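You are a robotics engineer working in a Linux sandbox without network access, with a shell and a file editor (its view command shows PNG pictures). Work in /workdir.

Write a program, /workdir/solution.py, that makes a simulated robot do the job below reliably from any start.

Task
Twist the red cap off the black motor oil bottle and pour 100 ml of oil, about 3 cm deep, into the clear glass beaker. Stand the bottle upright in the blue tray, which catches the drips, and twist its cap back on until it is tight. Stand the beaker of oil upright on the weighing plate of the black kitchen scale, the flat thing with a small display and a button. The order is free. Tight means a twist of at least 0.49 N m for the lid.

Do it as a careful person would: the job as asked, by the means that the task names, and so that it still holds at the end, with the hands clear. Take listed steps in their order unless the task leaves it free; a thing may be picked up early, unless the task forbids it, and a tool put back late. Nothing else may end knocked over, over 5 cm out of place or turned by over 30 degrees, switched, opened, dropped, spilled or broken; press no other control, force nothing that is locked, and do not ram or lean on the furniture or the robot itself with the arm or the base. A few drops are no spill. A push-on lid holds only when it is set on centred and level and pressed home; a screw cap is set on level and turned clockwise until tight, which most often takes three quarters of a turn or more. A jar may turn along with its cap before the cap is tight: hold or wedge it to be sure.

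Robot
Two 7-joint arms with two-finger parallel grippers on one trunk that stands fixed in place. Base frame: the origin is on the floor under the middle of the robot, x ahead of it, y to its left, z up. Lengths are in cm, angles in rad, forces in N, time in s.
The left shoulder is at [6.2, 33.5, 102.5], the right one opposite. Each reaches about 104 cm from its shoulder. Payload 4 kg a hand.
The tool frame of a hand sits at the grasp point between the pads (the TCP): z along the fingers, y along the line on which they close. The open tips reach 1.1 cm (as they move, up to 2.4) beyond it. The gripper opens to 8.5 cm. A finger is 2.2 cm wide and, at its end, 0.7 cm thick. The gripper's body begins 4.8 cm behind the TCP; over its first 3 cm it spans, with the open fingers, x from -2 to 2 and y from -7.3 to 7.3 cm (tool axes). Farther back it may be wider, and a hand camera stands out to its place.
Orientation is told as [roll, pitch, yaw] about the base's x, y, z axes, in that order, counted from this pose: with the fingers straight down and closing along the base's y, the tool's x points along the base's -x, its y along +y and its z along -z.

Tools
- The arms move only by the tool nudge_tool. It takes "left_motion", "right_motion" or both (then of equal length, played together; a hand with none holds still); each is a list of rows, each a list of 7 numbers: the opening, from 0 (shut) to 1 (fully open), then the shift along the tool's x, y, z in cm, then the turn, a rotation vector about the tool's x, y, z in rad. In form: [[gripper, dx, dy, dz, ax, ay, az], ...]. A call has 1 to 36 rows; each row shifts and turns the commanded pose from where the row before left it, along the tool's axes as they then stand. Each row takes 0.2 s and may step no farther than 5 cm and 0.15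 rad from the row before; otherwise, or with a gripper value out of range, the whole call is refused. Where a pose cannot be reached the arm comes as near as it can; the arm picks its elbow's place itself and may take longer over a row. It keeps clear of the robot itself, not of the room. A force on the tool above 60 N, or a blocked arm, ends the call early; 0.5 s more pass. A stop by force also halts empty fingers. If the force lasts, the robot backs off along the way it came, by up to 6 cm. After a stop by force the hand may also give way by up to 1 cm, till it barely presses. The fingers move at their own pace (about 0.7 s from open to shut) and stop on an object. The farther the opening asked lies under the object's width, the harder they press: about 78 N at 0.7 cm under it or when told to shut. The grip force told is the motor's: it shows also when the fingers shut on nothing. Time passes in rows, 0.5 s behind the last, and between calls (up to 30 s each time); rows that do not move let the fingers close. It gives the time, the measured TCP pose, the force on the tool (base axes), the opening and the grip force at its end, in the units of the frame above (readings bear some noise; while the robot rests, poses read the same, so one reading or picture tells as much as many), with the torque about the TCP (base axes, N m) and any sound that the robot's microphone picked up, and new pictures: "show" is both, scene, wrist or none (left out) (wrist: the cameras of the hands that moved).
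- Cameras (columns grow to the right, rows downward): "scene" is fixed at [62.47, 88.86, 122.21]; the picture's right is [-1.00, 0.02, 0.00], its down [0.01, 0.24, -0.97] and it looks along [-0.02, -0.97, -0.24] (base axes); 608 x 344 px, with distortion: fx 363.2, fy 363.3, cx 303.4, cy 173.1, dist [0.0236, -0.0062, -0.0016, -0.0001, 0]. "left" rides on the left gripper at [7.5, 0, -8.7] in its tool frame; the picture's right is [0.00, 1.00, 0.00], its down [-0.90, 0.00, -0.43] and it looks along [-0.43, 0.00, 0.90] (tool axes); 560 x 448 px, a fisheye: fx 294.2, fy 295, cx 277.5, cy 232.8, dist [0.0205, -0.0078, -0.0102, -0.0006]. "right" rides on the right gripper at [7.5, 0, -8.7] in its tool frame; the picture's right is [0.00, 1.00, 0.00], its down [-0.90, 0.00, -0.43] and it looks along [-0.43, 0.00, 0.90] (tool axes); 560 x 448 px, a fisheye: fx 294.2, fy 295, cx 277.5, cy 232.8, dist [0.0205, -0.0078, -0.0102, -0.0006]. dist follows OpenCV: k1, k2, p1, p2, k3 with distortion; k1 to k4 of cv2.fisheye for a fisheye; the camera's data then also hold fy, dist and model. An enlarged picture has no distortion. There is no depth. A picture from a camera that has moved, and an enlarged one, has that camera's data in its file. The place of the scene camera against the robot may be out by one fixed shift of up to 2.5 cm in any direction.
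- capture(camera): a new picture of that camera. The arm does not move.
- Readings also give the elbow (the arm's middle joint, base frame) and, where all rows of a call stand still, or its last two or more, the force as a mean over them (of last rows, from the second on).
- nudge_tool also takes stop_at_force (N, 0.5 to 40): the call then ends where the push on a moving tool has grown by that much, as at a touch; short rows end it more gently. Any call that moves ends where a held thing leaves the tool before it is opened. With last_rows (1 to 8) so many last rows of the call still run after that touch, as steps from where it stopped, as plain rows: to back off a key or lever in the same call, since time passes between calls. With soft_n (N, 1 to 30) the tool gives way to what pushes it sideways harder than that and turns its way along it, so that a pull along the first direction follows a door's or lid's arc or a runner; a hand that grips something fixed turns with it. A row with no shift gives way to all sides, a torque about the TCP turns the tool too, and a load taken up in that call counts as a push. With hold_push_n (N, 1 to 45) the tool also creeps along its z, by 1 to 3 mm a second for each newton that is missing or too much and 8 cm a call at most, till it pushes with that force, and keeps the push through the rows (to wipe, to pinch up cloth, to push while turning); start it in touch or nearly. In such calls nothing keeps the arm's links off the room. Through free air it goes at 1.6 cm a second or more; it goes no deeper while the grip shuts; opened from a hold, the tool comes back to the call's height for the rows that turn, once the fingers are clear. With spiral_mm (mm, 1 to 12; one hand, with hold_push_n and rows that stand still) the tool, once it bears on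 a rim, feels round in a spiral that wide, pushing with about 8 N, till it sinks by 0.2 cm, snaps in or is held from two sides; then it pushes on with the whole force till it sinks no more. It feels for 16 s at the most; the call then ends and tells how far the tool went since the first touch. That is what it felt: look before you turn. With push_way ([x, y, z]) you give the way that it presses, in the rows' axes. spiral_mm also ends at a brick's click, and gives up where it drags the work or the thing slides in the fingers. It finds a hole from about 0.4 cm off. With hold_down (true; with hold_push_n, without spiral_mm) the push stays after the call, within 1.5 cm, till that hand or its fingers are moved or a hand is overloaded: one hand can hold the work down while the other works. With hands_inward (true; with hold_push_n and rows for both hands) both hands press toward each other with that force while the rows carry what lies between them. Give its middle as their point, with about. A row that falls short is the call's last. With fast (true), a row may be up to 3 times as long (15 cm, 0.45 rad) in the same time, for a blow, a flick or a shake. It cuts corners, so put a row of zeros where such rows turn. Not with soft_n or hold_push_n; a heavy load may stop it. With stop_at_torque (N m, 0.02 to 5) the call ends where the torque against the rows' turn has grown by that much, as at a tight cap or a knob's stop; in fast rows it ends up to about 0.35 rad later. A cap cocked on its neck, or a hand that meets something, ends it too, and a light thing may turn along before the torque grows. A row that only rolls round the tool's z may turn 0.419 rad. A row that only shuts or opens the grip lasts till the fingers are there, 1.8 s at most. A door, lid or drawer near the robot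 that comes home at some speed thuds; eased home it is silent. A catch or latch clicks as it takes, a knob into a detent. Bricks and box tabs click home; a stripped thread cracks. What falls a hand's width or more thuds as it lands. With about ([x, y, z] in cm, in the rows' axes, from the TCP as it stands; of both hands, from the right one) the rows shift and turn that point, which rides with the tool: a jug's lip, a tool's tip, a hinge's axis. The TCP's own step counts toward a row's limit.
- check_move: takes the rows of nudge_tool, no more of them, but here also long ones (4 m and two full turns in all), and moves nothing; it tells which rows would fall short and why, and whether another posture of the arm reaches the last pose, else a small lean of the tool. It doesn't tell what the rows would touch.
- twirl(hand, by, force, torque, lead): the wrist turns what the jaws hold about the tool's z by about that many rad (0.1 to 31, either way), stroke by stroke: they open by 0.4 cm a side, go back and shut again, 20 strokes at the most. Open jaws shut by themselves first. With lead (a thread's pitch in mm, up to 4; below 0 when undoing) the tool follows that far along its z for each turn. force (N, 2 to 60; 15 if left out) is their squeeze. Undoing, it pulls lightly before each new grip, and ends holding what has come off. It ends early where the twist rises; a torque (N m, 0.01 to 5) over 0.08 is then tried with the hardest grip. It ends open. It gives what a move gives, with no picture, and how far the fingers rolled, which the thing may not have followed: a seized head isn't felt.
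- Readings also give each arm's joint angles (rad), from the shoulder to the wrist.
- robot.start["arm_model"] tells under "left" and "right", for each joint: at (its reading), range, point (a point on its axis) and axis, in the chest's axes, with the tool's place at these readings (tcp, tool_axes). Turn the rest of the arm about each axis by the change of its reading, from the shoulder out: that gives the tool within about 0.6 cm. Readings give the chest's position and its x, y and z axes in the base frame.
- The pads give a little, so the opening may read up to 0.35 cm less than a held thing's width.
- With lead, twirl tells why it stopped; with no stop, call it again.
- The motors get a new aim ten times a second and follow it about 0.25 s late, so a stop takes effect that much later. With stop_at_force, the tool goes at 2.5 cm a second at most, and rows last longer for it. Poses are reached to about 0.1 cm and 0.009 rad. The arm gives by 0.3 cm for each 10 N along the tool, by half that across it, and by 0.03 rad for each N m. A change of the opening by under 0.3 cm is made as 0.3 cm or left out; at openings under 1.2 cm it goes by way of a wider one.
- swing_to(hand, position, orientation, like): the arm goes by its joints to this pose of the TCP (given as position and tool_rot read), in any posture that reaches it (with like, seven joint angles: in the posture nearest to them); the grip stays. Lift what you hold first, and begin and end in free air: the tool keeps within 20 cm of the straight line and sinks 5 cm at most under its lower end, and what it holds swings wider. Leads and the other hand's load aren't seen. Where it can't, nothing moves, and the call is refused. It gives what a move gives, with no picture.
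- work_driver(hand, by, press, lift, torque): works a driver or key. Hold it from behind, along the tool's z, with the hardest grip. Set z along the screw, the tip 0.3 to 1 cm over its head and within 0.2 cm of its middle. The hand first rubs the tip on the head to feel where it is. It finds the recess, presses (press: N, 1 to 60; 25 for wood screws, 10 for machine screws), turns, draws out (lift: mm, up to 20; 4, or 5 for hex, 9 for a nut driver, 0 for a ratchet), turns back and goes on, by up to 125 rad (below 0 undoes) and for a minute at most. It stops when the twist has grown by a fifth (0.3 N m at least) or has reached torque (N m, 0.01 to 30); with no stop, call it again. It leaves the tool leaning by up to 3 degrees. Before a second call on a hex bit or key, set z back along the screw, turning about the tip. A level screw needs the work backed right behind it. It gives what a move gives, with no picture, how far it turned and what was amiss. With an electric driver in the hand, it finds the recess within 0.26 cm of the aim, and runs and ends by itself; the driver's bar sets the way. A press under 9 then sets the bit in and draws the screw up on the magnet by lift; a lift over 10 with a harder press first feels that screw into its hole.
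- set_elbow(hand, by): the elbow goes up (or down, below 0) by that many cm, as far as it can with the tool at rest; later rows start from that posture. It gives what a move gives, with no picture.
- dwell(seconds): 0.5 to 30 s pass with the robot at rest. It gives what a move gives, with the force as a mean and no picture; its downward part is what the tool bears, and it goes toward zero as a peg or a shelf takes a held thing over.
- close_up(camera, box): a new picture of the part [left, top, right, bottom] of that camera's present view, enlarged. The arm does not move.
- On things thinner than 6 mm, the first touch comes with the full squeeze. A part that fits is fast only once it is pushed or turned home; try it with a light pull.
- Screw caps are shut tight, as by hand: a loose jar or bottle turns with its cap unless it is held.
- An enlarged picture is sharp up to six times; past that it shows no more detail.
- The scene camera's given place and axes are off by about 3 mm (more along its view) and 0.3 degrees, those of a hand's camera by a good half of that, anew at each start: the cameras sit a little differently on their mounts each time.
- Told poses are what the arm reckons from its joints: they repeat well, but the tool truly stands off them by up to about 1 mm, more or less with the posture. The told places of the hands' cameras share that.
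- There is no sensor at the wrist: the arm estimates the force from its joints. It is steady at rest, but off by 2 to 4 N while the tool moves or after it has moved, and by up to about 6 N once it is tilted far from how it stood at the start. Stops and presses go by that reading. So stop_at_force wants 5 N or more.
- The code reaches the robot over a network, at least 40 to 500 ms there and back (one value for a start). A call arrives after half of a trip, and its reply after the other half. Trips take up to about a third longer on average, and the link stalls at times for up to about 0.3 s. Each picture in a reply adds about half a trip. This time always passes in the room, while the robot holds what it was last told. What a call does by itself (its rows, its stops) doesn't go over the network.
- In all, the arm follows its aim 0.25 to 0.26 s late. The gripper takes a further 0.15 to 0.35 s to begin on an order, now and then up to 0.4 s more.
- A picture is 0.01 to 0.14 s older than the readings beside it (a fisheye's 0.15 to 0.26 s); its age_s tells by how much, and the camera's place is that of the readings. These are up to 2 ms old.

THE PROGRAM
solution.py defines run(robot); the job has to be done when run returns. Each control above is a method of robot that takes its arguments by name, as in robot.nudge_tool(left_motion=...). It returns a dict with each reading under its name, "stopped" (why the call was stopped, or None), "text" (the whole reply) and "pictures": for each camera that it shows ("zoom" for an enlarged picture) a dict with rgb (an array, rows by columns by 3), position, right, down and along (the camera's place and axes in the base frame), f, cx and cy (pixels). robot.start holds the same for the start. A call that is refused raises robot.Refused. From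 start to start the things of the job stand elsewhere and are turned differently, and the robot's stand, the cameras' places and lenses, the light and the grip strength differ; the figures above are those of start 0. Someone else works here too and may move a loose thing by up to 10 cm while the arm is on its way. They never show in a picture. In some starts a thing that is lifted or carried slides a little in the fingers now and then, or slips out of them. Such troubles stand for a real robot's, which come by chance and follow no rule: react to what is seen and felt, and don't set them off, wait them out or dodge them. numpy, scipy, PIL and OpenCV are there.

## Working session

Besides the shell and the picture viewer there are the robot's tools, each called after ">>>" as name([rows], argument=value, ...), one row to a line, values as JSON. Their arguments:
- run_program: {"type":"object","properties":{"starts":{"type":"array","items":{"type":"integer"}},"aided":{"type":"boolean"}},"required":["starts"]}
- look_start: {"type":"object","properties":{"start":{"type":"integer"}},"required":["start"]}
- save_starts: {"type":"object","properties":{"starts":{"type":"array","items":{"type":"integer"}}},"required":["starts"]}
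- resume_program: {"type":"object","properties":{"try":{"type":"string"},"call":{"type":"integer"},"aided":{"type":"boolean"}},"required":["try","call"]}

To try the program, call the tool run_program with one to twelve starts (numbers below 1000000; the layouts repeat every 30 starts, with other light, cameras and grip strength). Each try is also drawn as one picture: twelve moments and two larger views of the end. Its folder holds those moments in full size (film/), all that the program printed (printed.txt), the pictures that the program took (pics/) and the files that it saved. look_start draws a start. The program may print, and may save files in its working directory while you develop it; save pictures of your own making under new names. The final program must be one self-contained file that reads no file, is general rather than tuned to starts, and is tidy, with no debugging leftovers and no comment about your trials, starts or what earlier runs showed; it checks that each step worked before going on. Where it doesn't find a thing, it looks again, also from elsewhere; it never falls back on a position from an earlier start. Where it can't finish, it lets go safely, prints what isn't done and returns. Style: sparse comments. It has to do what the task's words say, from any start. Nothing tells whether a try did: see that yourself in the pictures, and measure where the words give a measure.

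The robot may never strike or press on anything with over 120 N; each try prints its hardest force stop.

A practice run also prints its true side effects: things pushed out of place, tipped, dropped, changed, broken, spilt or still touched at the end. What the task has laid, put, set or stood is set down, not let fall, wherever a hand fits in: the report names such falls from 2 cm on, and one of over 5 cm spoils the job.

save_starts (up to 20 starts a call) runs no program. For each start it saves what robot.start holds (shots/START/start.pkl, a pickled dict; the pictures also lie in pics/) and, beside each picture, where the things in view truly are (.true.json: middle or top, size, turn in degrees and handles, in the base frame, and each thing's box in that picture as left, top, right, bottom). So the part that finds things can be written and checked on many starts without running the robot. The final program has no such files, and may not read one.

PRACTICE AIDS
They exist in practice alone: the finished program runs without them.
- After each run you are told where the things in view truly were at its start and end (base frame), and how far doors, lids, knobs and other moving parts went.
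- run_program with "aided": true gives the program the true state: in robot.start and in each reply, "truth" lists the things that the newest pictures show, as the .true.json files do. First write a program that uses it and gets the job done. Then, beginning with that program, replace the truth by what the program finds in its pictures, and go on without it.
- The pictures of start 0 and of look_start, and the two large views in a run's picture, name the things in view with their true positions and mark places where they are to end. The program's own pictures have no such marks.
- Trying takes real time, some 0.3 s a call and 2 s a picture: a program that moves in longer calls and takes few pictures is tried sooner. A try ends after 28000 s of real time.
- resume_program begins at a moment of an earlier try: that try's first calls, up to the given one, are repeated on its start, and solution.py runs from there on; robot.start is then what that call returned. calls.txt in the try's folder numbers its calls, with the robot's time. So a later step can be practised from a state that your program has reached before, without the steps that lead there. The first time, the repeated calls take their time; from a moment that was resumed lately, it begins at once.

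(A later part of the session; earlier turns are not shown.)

```bash
cd /workdir && cat dev/lib0.py && cat dev/pourlib.py && cat dev/e12.py && ls dev runs shots
```

```text
import numpy as np, cv2, pickle, time
from scipy.spatial.transform import Rotation as Rot
from scipy.optimize import least_squares
np.set_printoptions(precision=3, suppress=True, linewidth=160)
R0 = np.diag([-1.0, 1.0, -1.0])
UP = np.array([0, 0, 1.0])
def rv(v): return Rot.from_rotvec(v).as_matrix()
def logr(R): return Rot.from_matrix(R).as_rotvec()
def aim(heading, down, roll=0.0):
    h, d = np.radians(heading), np.radians(down)
    z = np.array([np.cos(h)*np.cos(d), np.sin(h)*np.cos(d), -np.sin(d)])
    y = np.array([np.sin(h), -np.cos(h), 0])
    return np.column_stack([np.cross(y, z), y, z]) @ rv([0, 0, np.radians(roll)])
def rpy(R):
    import warnings
    with warnings.catch_warnings():
        warnings.simplefilter('ignore')
        return Rot.from_matrix(R @ R0.T).as_euler('xyz').tolist()

class Kin:
    def __init__(s, m, chest):
        s.at=np.array(m['at']); s.lo,s.hi=np.array(m['range']).T
        s.pt=np.array(m['point'])+chest; s.ax=np.array(m['axis']); s.ax/=np.linalg.norm(s.ax,axis=1)[:,None]
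        s.tcp=np.array(m['tcp'])+chest; s.R=Rot.from_matrix(np.array(m['tool_axes']).T).as_matrix()
    def fk(s,q):
        R=np.eye(3); t=np.zeros(3); P=[];A=[]
        Rs=Rot.from_rotvec(s.ax*(q-s.at)[:,None]).as_matrix()
        for i in range(7):
            P.append(R@s.pt[i]+t); A.append(R@s.ax[i])
            t=t+R@(s.pt[i]-Rs[i]@s.pt[i]); R=R@Rs[i]
        return R@s.tcp+t,R@s.R,np.array(P),np.array(A)

class Bot:
    def __init__(s, robot):
        s.r=robot; s.last=robot.start; s.grip={h:min(1.0,robot.start[h+'_width']/8.5) for h in ('left','right')}
        s.n=0; s.log=[]
    def pose(s,h):
        return np.array(s.last[h+'_position']), Rot.from_euler('xyz',s.last[h+'_tool_rot']).as_matrix()@R0
    def take(s,rep):
        s.last={**s.last,**rep}
        if rep.get('stopped'): print('  STOPPED',rep['stopped'])
        for l in rep['text'].split('\n'):
            if not l.startswith(('time','left_','right_','chest','left joints','right joints')): print('  >>',l)
        return rep
    def rows(s,h,path,grip=None):
        p,R=s.pose(h); out=[]
        if grip is not None: s.grip[h]=grip
        for p2,R2 in path:
            out.append([s.grip[h],*(R.T@(p2-p)),*logr(R.T@R2)]); p,R=p2,R2
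        return [[float(x) for x in r] for r in out]
    def line(s,h,p2,R2=None,step=4,turn=.12,n=None):
        p,R=s.pose(h); p2=np.array(p2,float)
        if R2 is None: R2=R
        w=logr(R.T@R2)
        n=n or max(1,int(np.ceil(max(np.linalg.norm(p2-p)/step,np.linalg.norm(w)/turn))))
        return [(p+(p2-p)*k/n,R@rv(w*k/n)) for k in range(1,n+1)]
    def play(s,h,rows,**kw):
        for i in range(0,len(rows),36):
            rep=s.take(s.r.nudge_tool(**{h+'_motion':rows[i:i+36]},**kw))
            if rep.get('stopped'): break
        return rep
    def go(s,h,p,R=None,grip=None,step=4,turn=.12,**kw):
        rep=s.play(h,s.rows(h,s.line(h,p,R,step,turn),grip),**kw)
        q,Q=s.pose(h)
        print(f"t={s.last['time']:.1f} go {h} err",q-np.array(p),np.linalg.norm(logr(Q.T@R)).round(4) if R is not None else '', 'q',s.last[h+'_joint angles'],'F',s.last[h+'_wrist_force'],'T',s.last[h+'_torque'],'w',s.last[h+'_width'],s.last[h+'_gripper_force'])
        return rep
    def swing(s,h,p,R,like=None):
        kw={} if like is None else {'like':list(map(float,like))}
        rep=s.take(s.r.swing_to(hand=h,position=list(map(float,p)),orientation=rpy(R),**kw))
        q,Q=s.pose(h)
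        print(f"t={s.last['time']:.1f} swing {h} err",q-np.array(p),np.linalg.norm(logr(Q.T@R)).round(4),'q',s.last[h+'_joint angles'],s.last[h+'_elbow'])
        return rep
    def setgrip(s,h,g):
        s.grip[h]=g
        rep=s.play(h,[[g,0,0,0,0,0,0]])
        print(f"t={s.last['time']:.1f} grip {h}",g,'w',s.last[h+'_width'],s.last[h+'_gripper_force'],'F',s.last[h+'_wrist_force'],'T',s.last[h+'_torque'])
        return rep
    def snap(s,cam,name=None,box=None):
        rep=s.r.capture(camera=cam) if box is None else s.r.close_up(camera=cam,box=[int(b) for b in box])
        pic=rep['pictures'][cam if box is None else 'zoom']
        if name:
            pickle.dump({**pic,'truth':rep.get('truth'),'state':{k:v for k,v in s.last.items() if k not in('pictures','arm_model')}},open(name+'.pkl','wb'))
        s.rep=rep
        return pic
def project(pic,P):
    d=np.asarray(P,float)-pic['position']
    x,y,z=d@pic['right'],d@pic['down'],d@pic['along']
    k=pic.get('dist'); m=pic.get('model')
    if m=='fisheye':
        r=np.hypot(x,y)+1e-9; t=np.arctan2(r,z); t2=t*t
        sc=t*(1+t2*(k[0]+t2*(k[1]+t2*(k[2]+t2*k[3]))))/r
        a,b=x*sc,y*sc
    else:
        z=np.maximum(z,1e-3); a,b=x/z,y/z
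        if m=='radial':
            r2=np.minimum(a*a+b*b,2.0); g=1+r2*(k[0]+r2*(k[1]+r2*k[4]))
            a,b=a*g+2*k[2]*a*b+k[3]*(r2+2*a*a), b*g+k[2]*(r2+2*b*b)+2*k[3]*a*b
    return np.stack([pic['cx']+pic['f']*a,pic['cy']+pic.get('fy',pic['f'])*b],-1)
def zoombox(pic,P,r):
    c=project(pic,P); d=np.linalg.norm(np.array(P)-pic['position']); s=pic['f']*r/d
    H,W=pic['rgb'].shape[:2]
    return [max(0,c[0]-s),max(0,c[1]-s),min(W,c[0]+s),min(H,c[1]+s)]
def thing(truth,name):
    if isinstance(truth,dict): truth=truth.get('things',truth)
    for t in truth:
        if t['name']==name: return t
def ik(K,p,R,q,iters=60,pull=0.15):
    q=np.array(q,float); mid=(K.lo+K.hi)/2; half=(K.hi-K.lo)/2
    for i in range(iters):
        t,Q,P,A=K.fk(q)
        e=np.r_[(p-t)/30,logr(R@Q.T)]
        if np.abs(e).max()<1e-3 and (i>iters*.5 or pull==0): break
        J=np.vstack([np.cross(A,t-P).T/30,A.T])
        Ji=J.T@np.linalg.inv(J@J.T+1e-3*np.eye(6))
        u=(q-mid)/half
        dq=Ji@e
        if i<iters*.5: dq+=(np.eye(7)-Ji@J)@(-pull*(u**5*3+u*[0,0,.7,0,.1,0,0]))
        q=np.clip(q+dq*min(1,.4/np.abs(dq).max()),K.lo+.02,K.hi-.02)
    t,Q,P,A=K.fk(q)
    return q,np.linalg.norm(p-t)+30*np.linalg.norm(logr(R@Q.T)),P
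def hv(a): return np.array([np.cos(np.radians(a)),np.sin(np.radians(a)),0])
SIDE=np.array([(2.85,z) for z in np.arange(0,9.5,.5)]+[(4.2,z) for z in np.arange(9.5,14.6,.5)]+[(np.interp(z,[14.5,16,17.5,19.7,22.3],[2.85,2.65,2.25,1.7,1.7]),z) for z in np.arange(14.5,22.31,.3)])
LIP=np.array([0,1.7,22.3])
def pour_pose(c,head,th,s=-1.0):
    Rb=rv([0,0,np.radians(head)])@rv([-np.radians(th),0,0])
    s=s+np.interp(th,[0,25],[-7,0])
    t=np.radians(th); d=SIDE-LIP[1:]
    y=s+d[:,0]*np.cos(t)+d[:,1]*np.sin(t); z=-d[:,0]*np.sin(t)+d[:,1]*np.cos(t)
    need=np.where(y>-3.55,94.5+1.2,np.maximum(86.5,94.5+1.2-(-3.55-y)*6))
    lip=np.r_[c[:2],0]+s*hv(head+90)+[0,0,(need-z).max()]
    o=lip-Rb@LIP
    return o+Rb@[-2.3,0,12],Rb@aim(0,15),lip
def run(robot):
    b=Bot(robot)
    b.swing('left',[42,20,126],aim(0,58),[.35,.04,-.18,1.28,0,1.3,-.4])
    b.swing('right',[42,-20,126],aim(0,58),[.4,.04,-.06,1.28,0,1.3,-.4])
    L=b.snap('left','sl'); T=b.rep['truth']; R=b.snap('right','sr'); T=T+b.rep['truth']
    for n,k,r in (('lab beaker','bk',9),('motor oil bottle','bo',17)):
        t=thing(T,n)
        for c,P in (('left',L),('right',R)): b.snap(c,k+c[0],zoombox(P,t['centre'],r))
dev:
e1.py
e10.py
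e11.py
e12.py
e2.py
e3.py
e4.py
e5.py
e6.py
e7.py
e8.py
e9.py
lib0.py
lv.py
m.png
m_scene_0.png
m_scene_10.png
mont.py
pourlib.py
prof.py
reach.py
summ.py

runs:
002_start0
003_start0
004_start0
005_start0
006_start0
007_start0
008_start0
009_start0
010_start0
011_start0
012_start0
013_start0
014_start0
014_start1
014_start2
014_start3
014_start4
014_start5
014_start6
014_start7
014_start8
014_start9

shots:
0
1
10
11
12
13
14
15
16
17
18
19
2
3
4
5
6
7
8
9
```

View /workdir/start0/pics/000_scene.png

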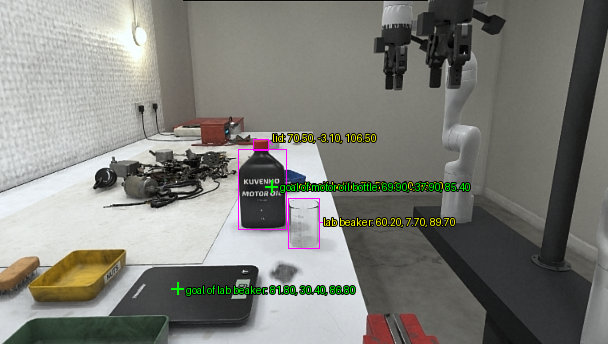

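```bash
cd /workdir && cat dev/mont.py; ls runs/014_start0 runs/014_start0/pics; python3 - <<'E'
import pickle,cv2,numpy as np
for n in ('sl','sr'):
    ims=[pickle.load(open(f'runs/014_start{s}/{n}.pkl','rb'))['rgb'] for s in range(0,9)]
    m=np.vstack([np.hstack(ims[i:i+3]) for i in (0,3,6)])
    cv2.imwrite(f'dev/m_{n}.png',m[...,::-1])
d=pickle.load(open('runs/014_start0/sl.pkl','rb'))
for t in d['truth']: print(t)
print({k:v for k,v in d.items() if k not in('rgb','truth','state')})
E
```

```text
import sys,glob
from PIL import Image, ImageDraw
out=sys.argv[1]; nc=int(sys.argv[2]); sc=float(sys.argv[3]); fs=sys.argv[4:]
ims=[Image.open(f).convert('RGB') for f in fs]
ims=[i.resize((int(i.width*sc),int(i.height*sc)),Image.LANCZOS) for i in ims]
w=max(i.width for i in ims); h=max(i.height for i in ims)
M=Image.new('RGB',(w*nc,h*((len(ims)+nc-1)//nc)))
for k,(i,f) in enumerate(zip(ims,fs)):
    ImageDraw.Draw(i).text((2,2),f.split('/')[-1][:-4],fill=(255,0,255))
    M.paste(i,((k%nc)*w,(k//nc)*h))
M.save(out); print(M.size)
runs/014_start0:
bkl.pkl
bkr.pkl
bol.pkl
bor.pkl
calls.txt
film
film.png
pics
printed.txt
sl.pkl
solution.py
sr.pkl

runs/014_start0/pics:
000_left.json
000_left.png
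000_right.json
000_right.png
000_scene.json
000_scene.png
005_left.json
005_left.png
006_right.json
006_right.png
007_zoom.json
007_zoom.png
008_zoom.json
008_zoom.png
009_zoom.json
009_zoom.png
010_zoom.json
010_zoom.png
{'name': 'motor oil bottle', 'centre': [70.5, -3.1, 96.1], 'size': [11.7, 5.8, 22.3], 'yaw': -178.0, 'tilt': 0, 'foot_top_z': [85.0, 107.3]}
{'name': 'lab beaker', 'centre': [60.2, 7.7, 89.7], 'size': [7.5, 7.1, 9.5], 'yaw': 157.0, 'tilt': 0, 'foot_top_z': [85.0, 94.5]}
{'name': 'bolt tray', 'top': [69.9, -37.9, 85.4], 'size': [17.6, 10.6], 'yaw': -149.0}
{'name': 'kitchen scale pan', 'top': [81.8, 30.4, 86.8], 'size': [14.6, 14.0], 'yaw': -90.0}
{'name': 'lid', 'centre': [70.5, -3.1, 106.5], 'size': [4.0, 4.0, 2.2], 'yaw': -178.0, 'tilt': 0, 'foot_top_z': [105.4, 107.6]}
{'position': array([ 43.79,  20.05, 137.35]), 'right': array([-0.0019, -1.    , -0.0026]), 'down': array([-0.9938,  0.0022, -0.1111]), 'along': array([ 0.1111,  0.0024, -0.9938]), 'f': 294.2, 'cx': 277.5, 'cy': 232.8, 'fy': 295.0, 'dist': array([ 0.0205, -0.0078, -0.0102, -0.0006]), 'model': 'fisheye', 'age_s': 0.212}
```

View /workdir/dev/m_sl.png

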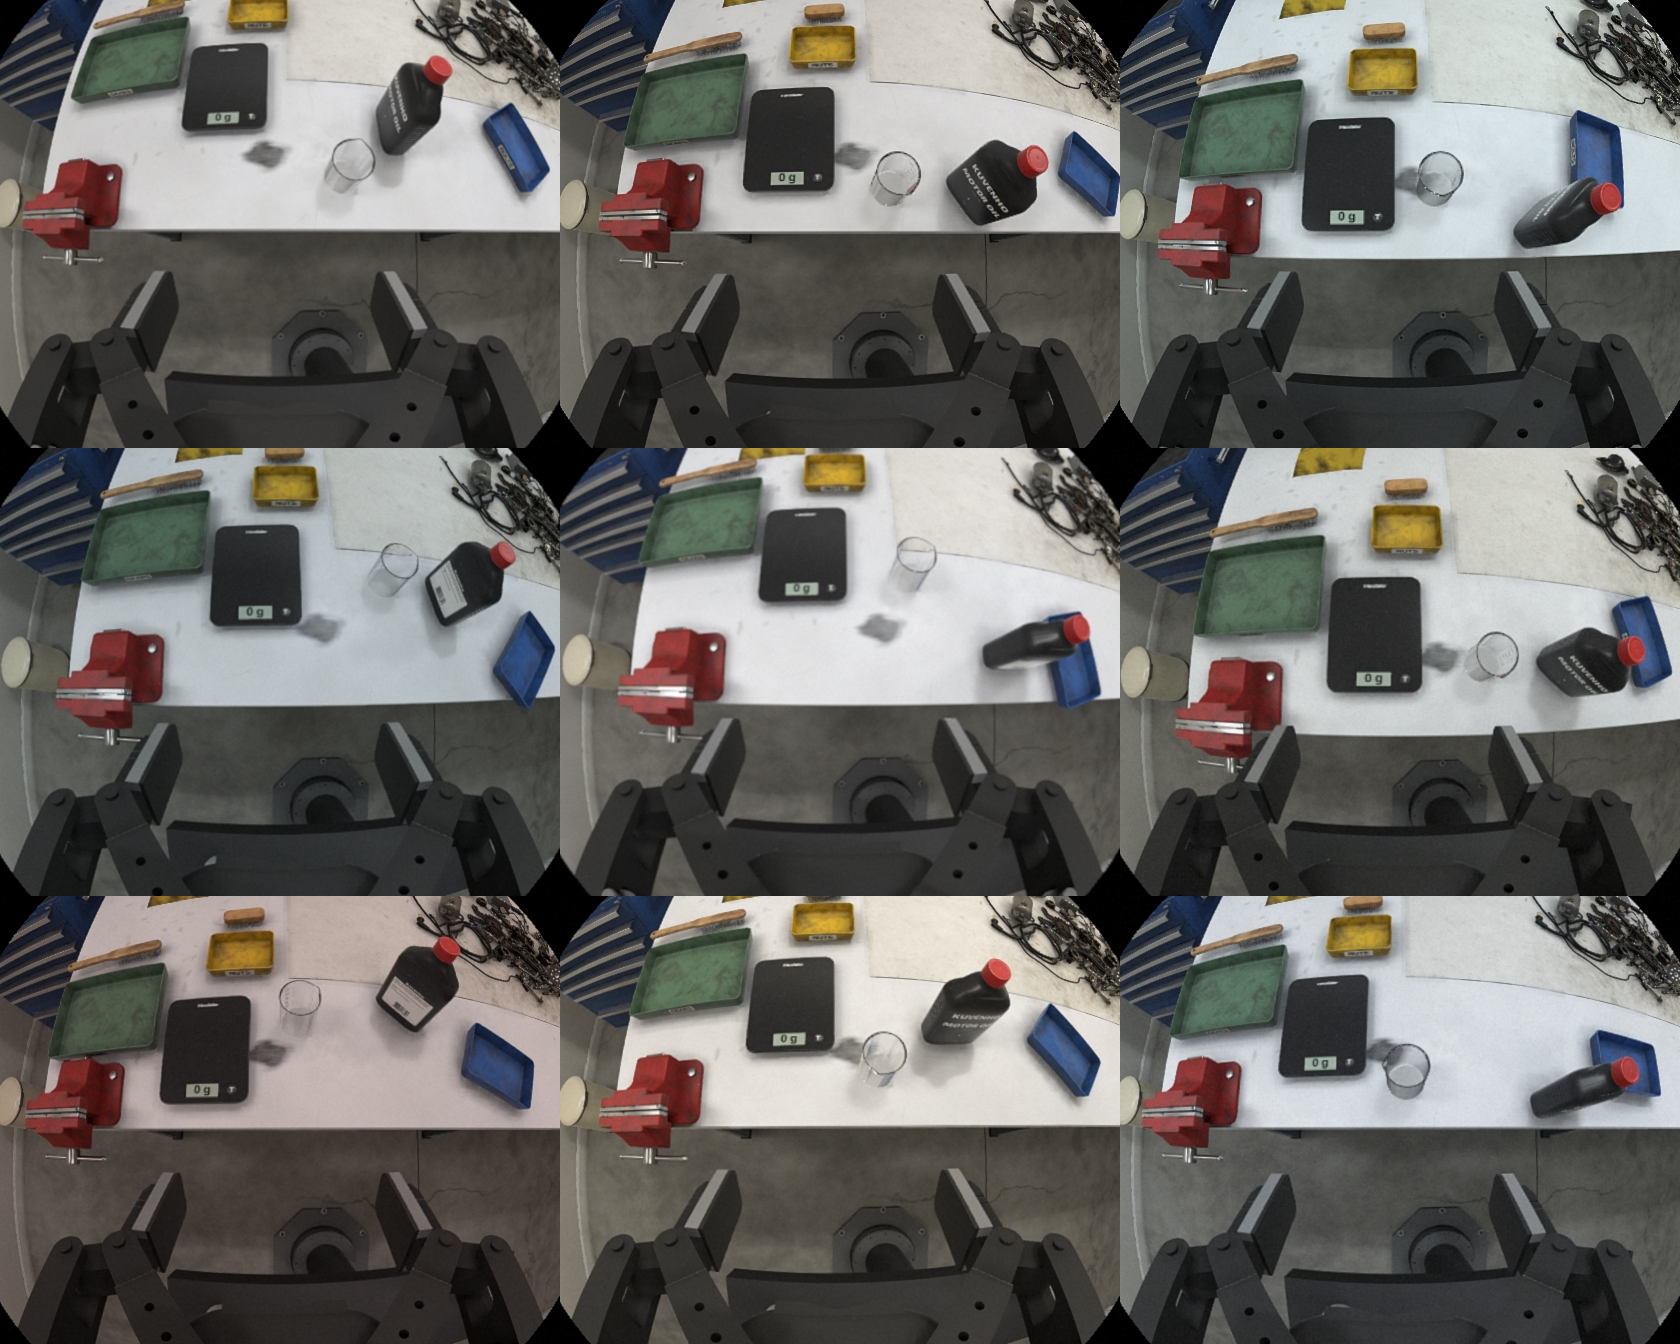

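View /workdir/dev/m_sr.png

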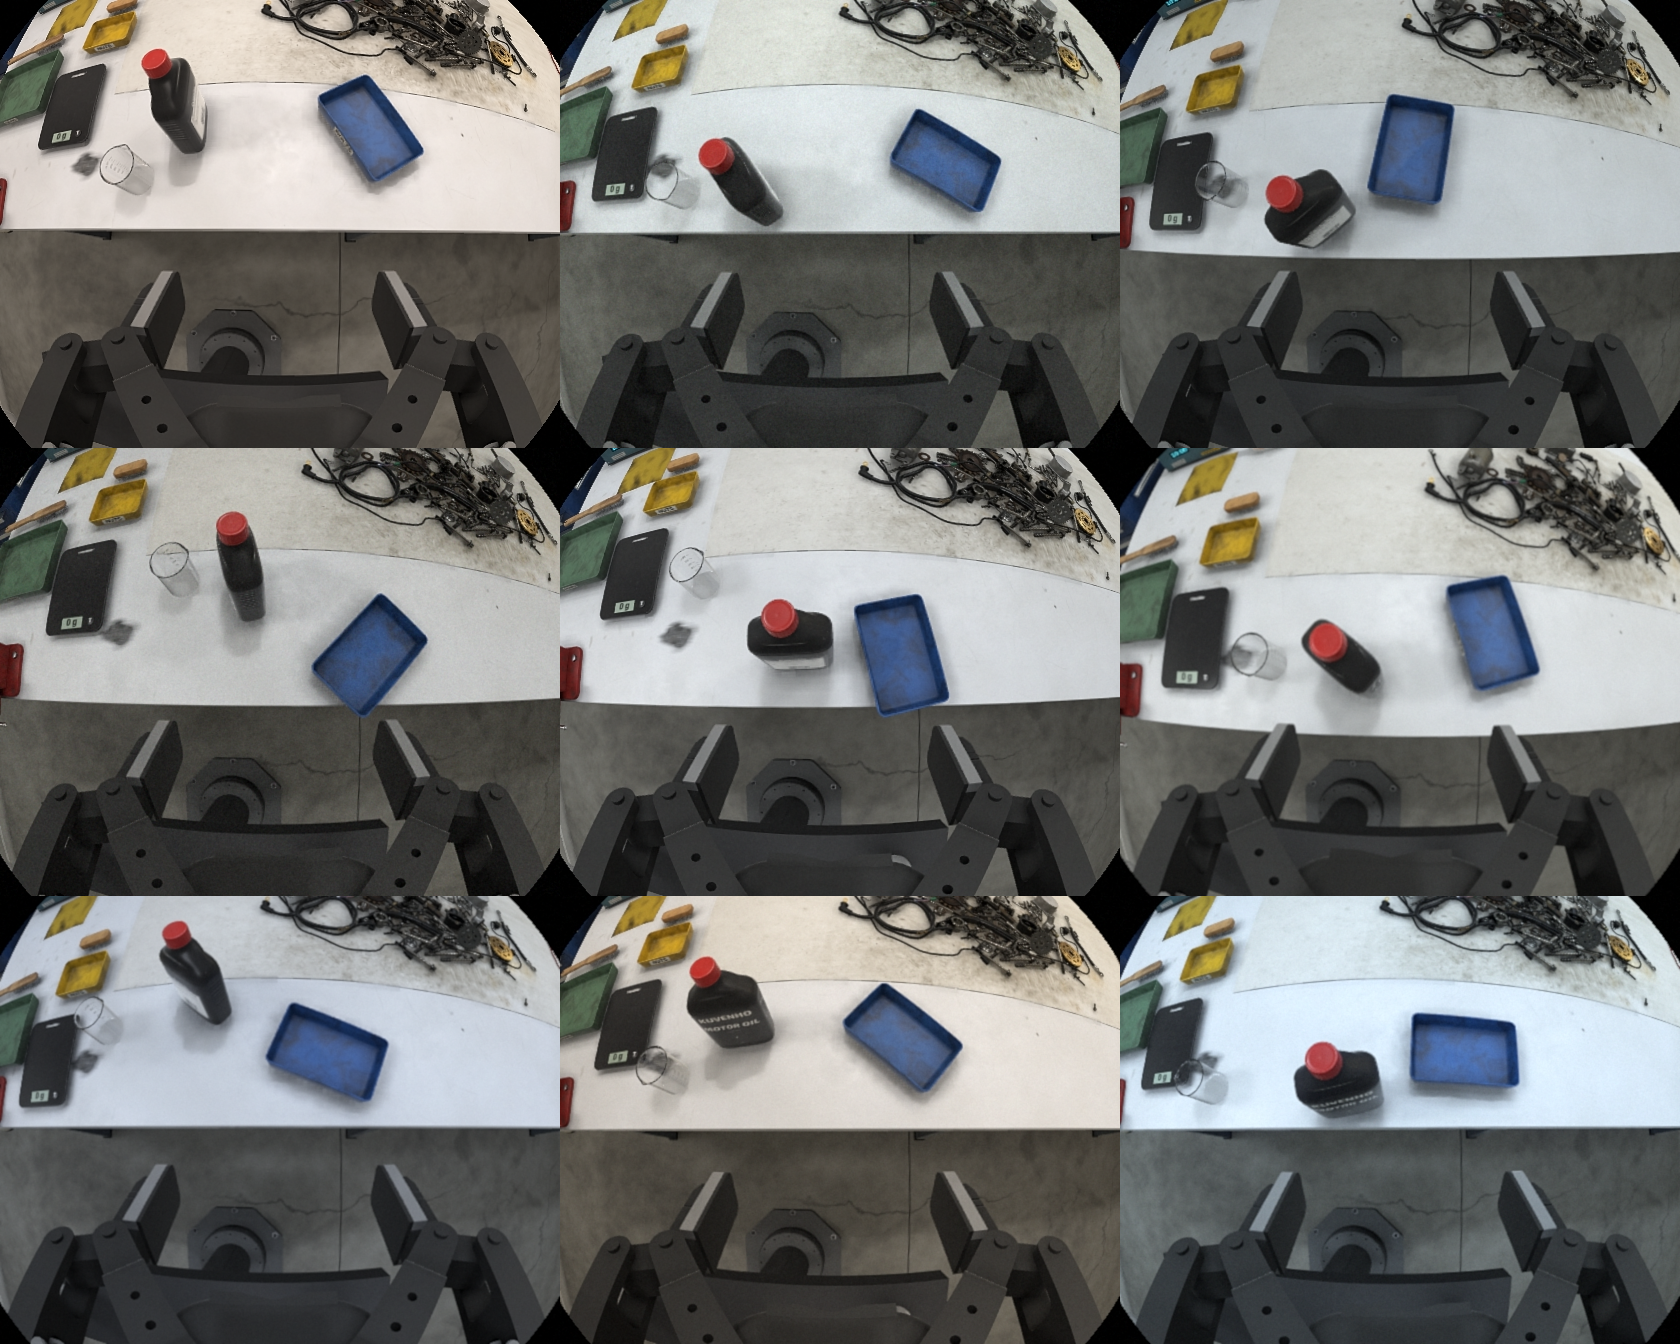

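```bash
cd /workdir && grep -l twirl dev/*.py; cat dev/e4.py | head -60; python3 - <<'E'
import pickle,cv2,numpy as np
fs=['003_start0/bpre','003_start0/bgrip','004_start0/capabove','004_start0/capgrip','012_start0/neck','012_start0/neckl','012_start0/neckl2','012_start0/capr','013_start0/up']
ims=[pickle.load(open(f'runs/{f}.pkl','rb'))['rgb'] for f in fs]
ims=[cv2.resize(i,(560,448)) for i in ims]
m=np.vstack([np.hstack(ims[i:i+3]) for i in (0,3,6)])
cv2.imwrite('dev/m.png',m[...,::-1])
E
```

```text
dev/e4.py
def hv(a): return np.array([np.cos(np.radians(a)),np.sin(np.radians(a)),0])
def tr(b,name):
    b.snap('right'); t=thing(b.rep['truth'],name); print('     ',t and (t['centre'],t['yaw'],t['tilt']), thing(b.rep['truth'],'motor oil bottle')['centre'])
def run(robot):
    b=Bot(robot); b.grip['right']=0; b.grip['left']=0
    for k in range(5):
        p,R=b.pose('left')
        rep=b.go('left',p+[0,0,1.2],R,step=.15,stop_at_force=12)
        tr(b,'lid')
        if not rep['stopped']: break
        b.go('left',p+[0,0,.15],R)
        rep=b.take(robot.twirl(hand='left',by=-1.5,force=40,lead=-4)); print(rep['text']); print({k:v for k,v in rep.items() if not k.startswith(('left','right','chest','text','truth'))})
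        tr(b,'lid')
        b.setgrip('left',0)
    p,R=b.pose('left')
    b.go('left',p+[0,0,5],R,step=1)
    L=b.snap('left','capoff'); b.snap('right','neck')
    print(b.rep['truth'])
```

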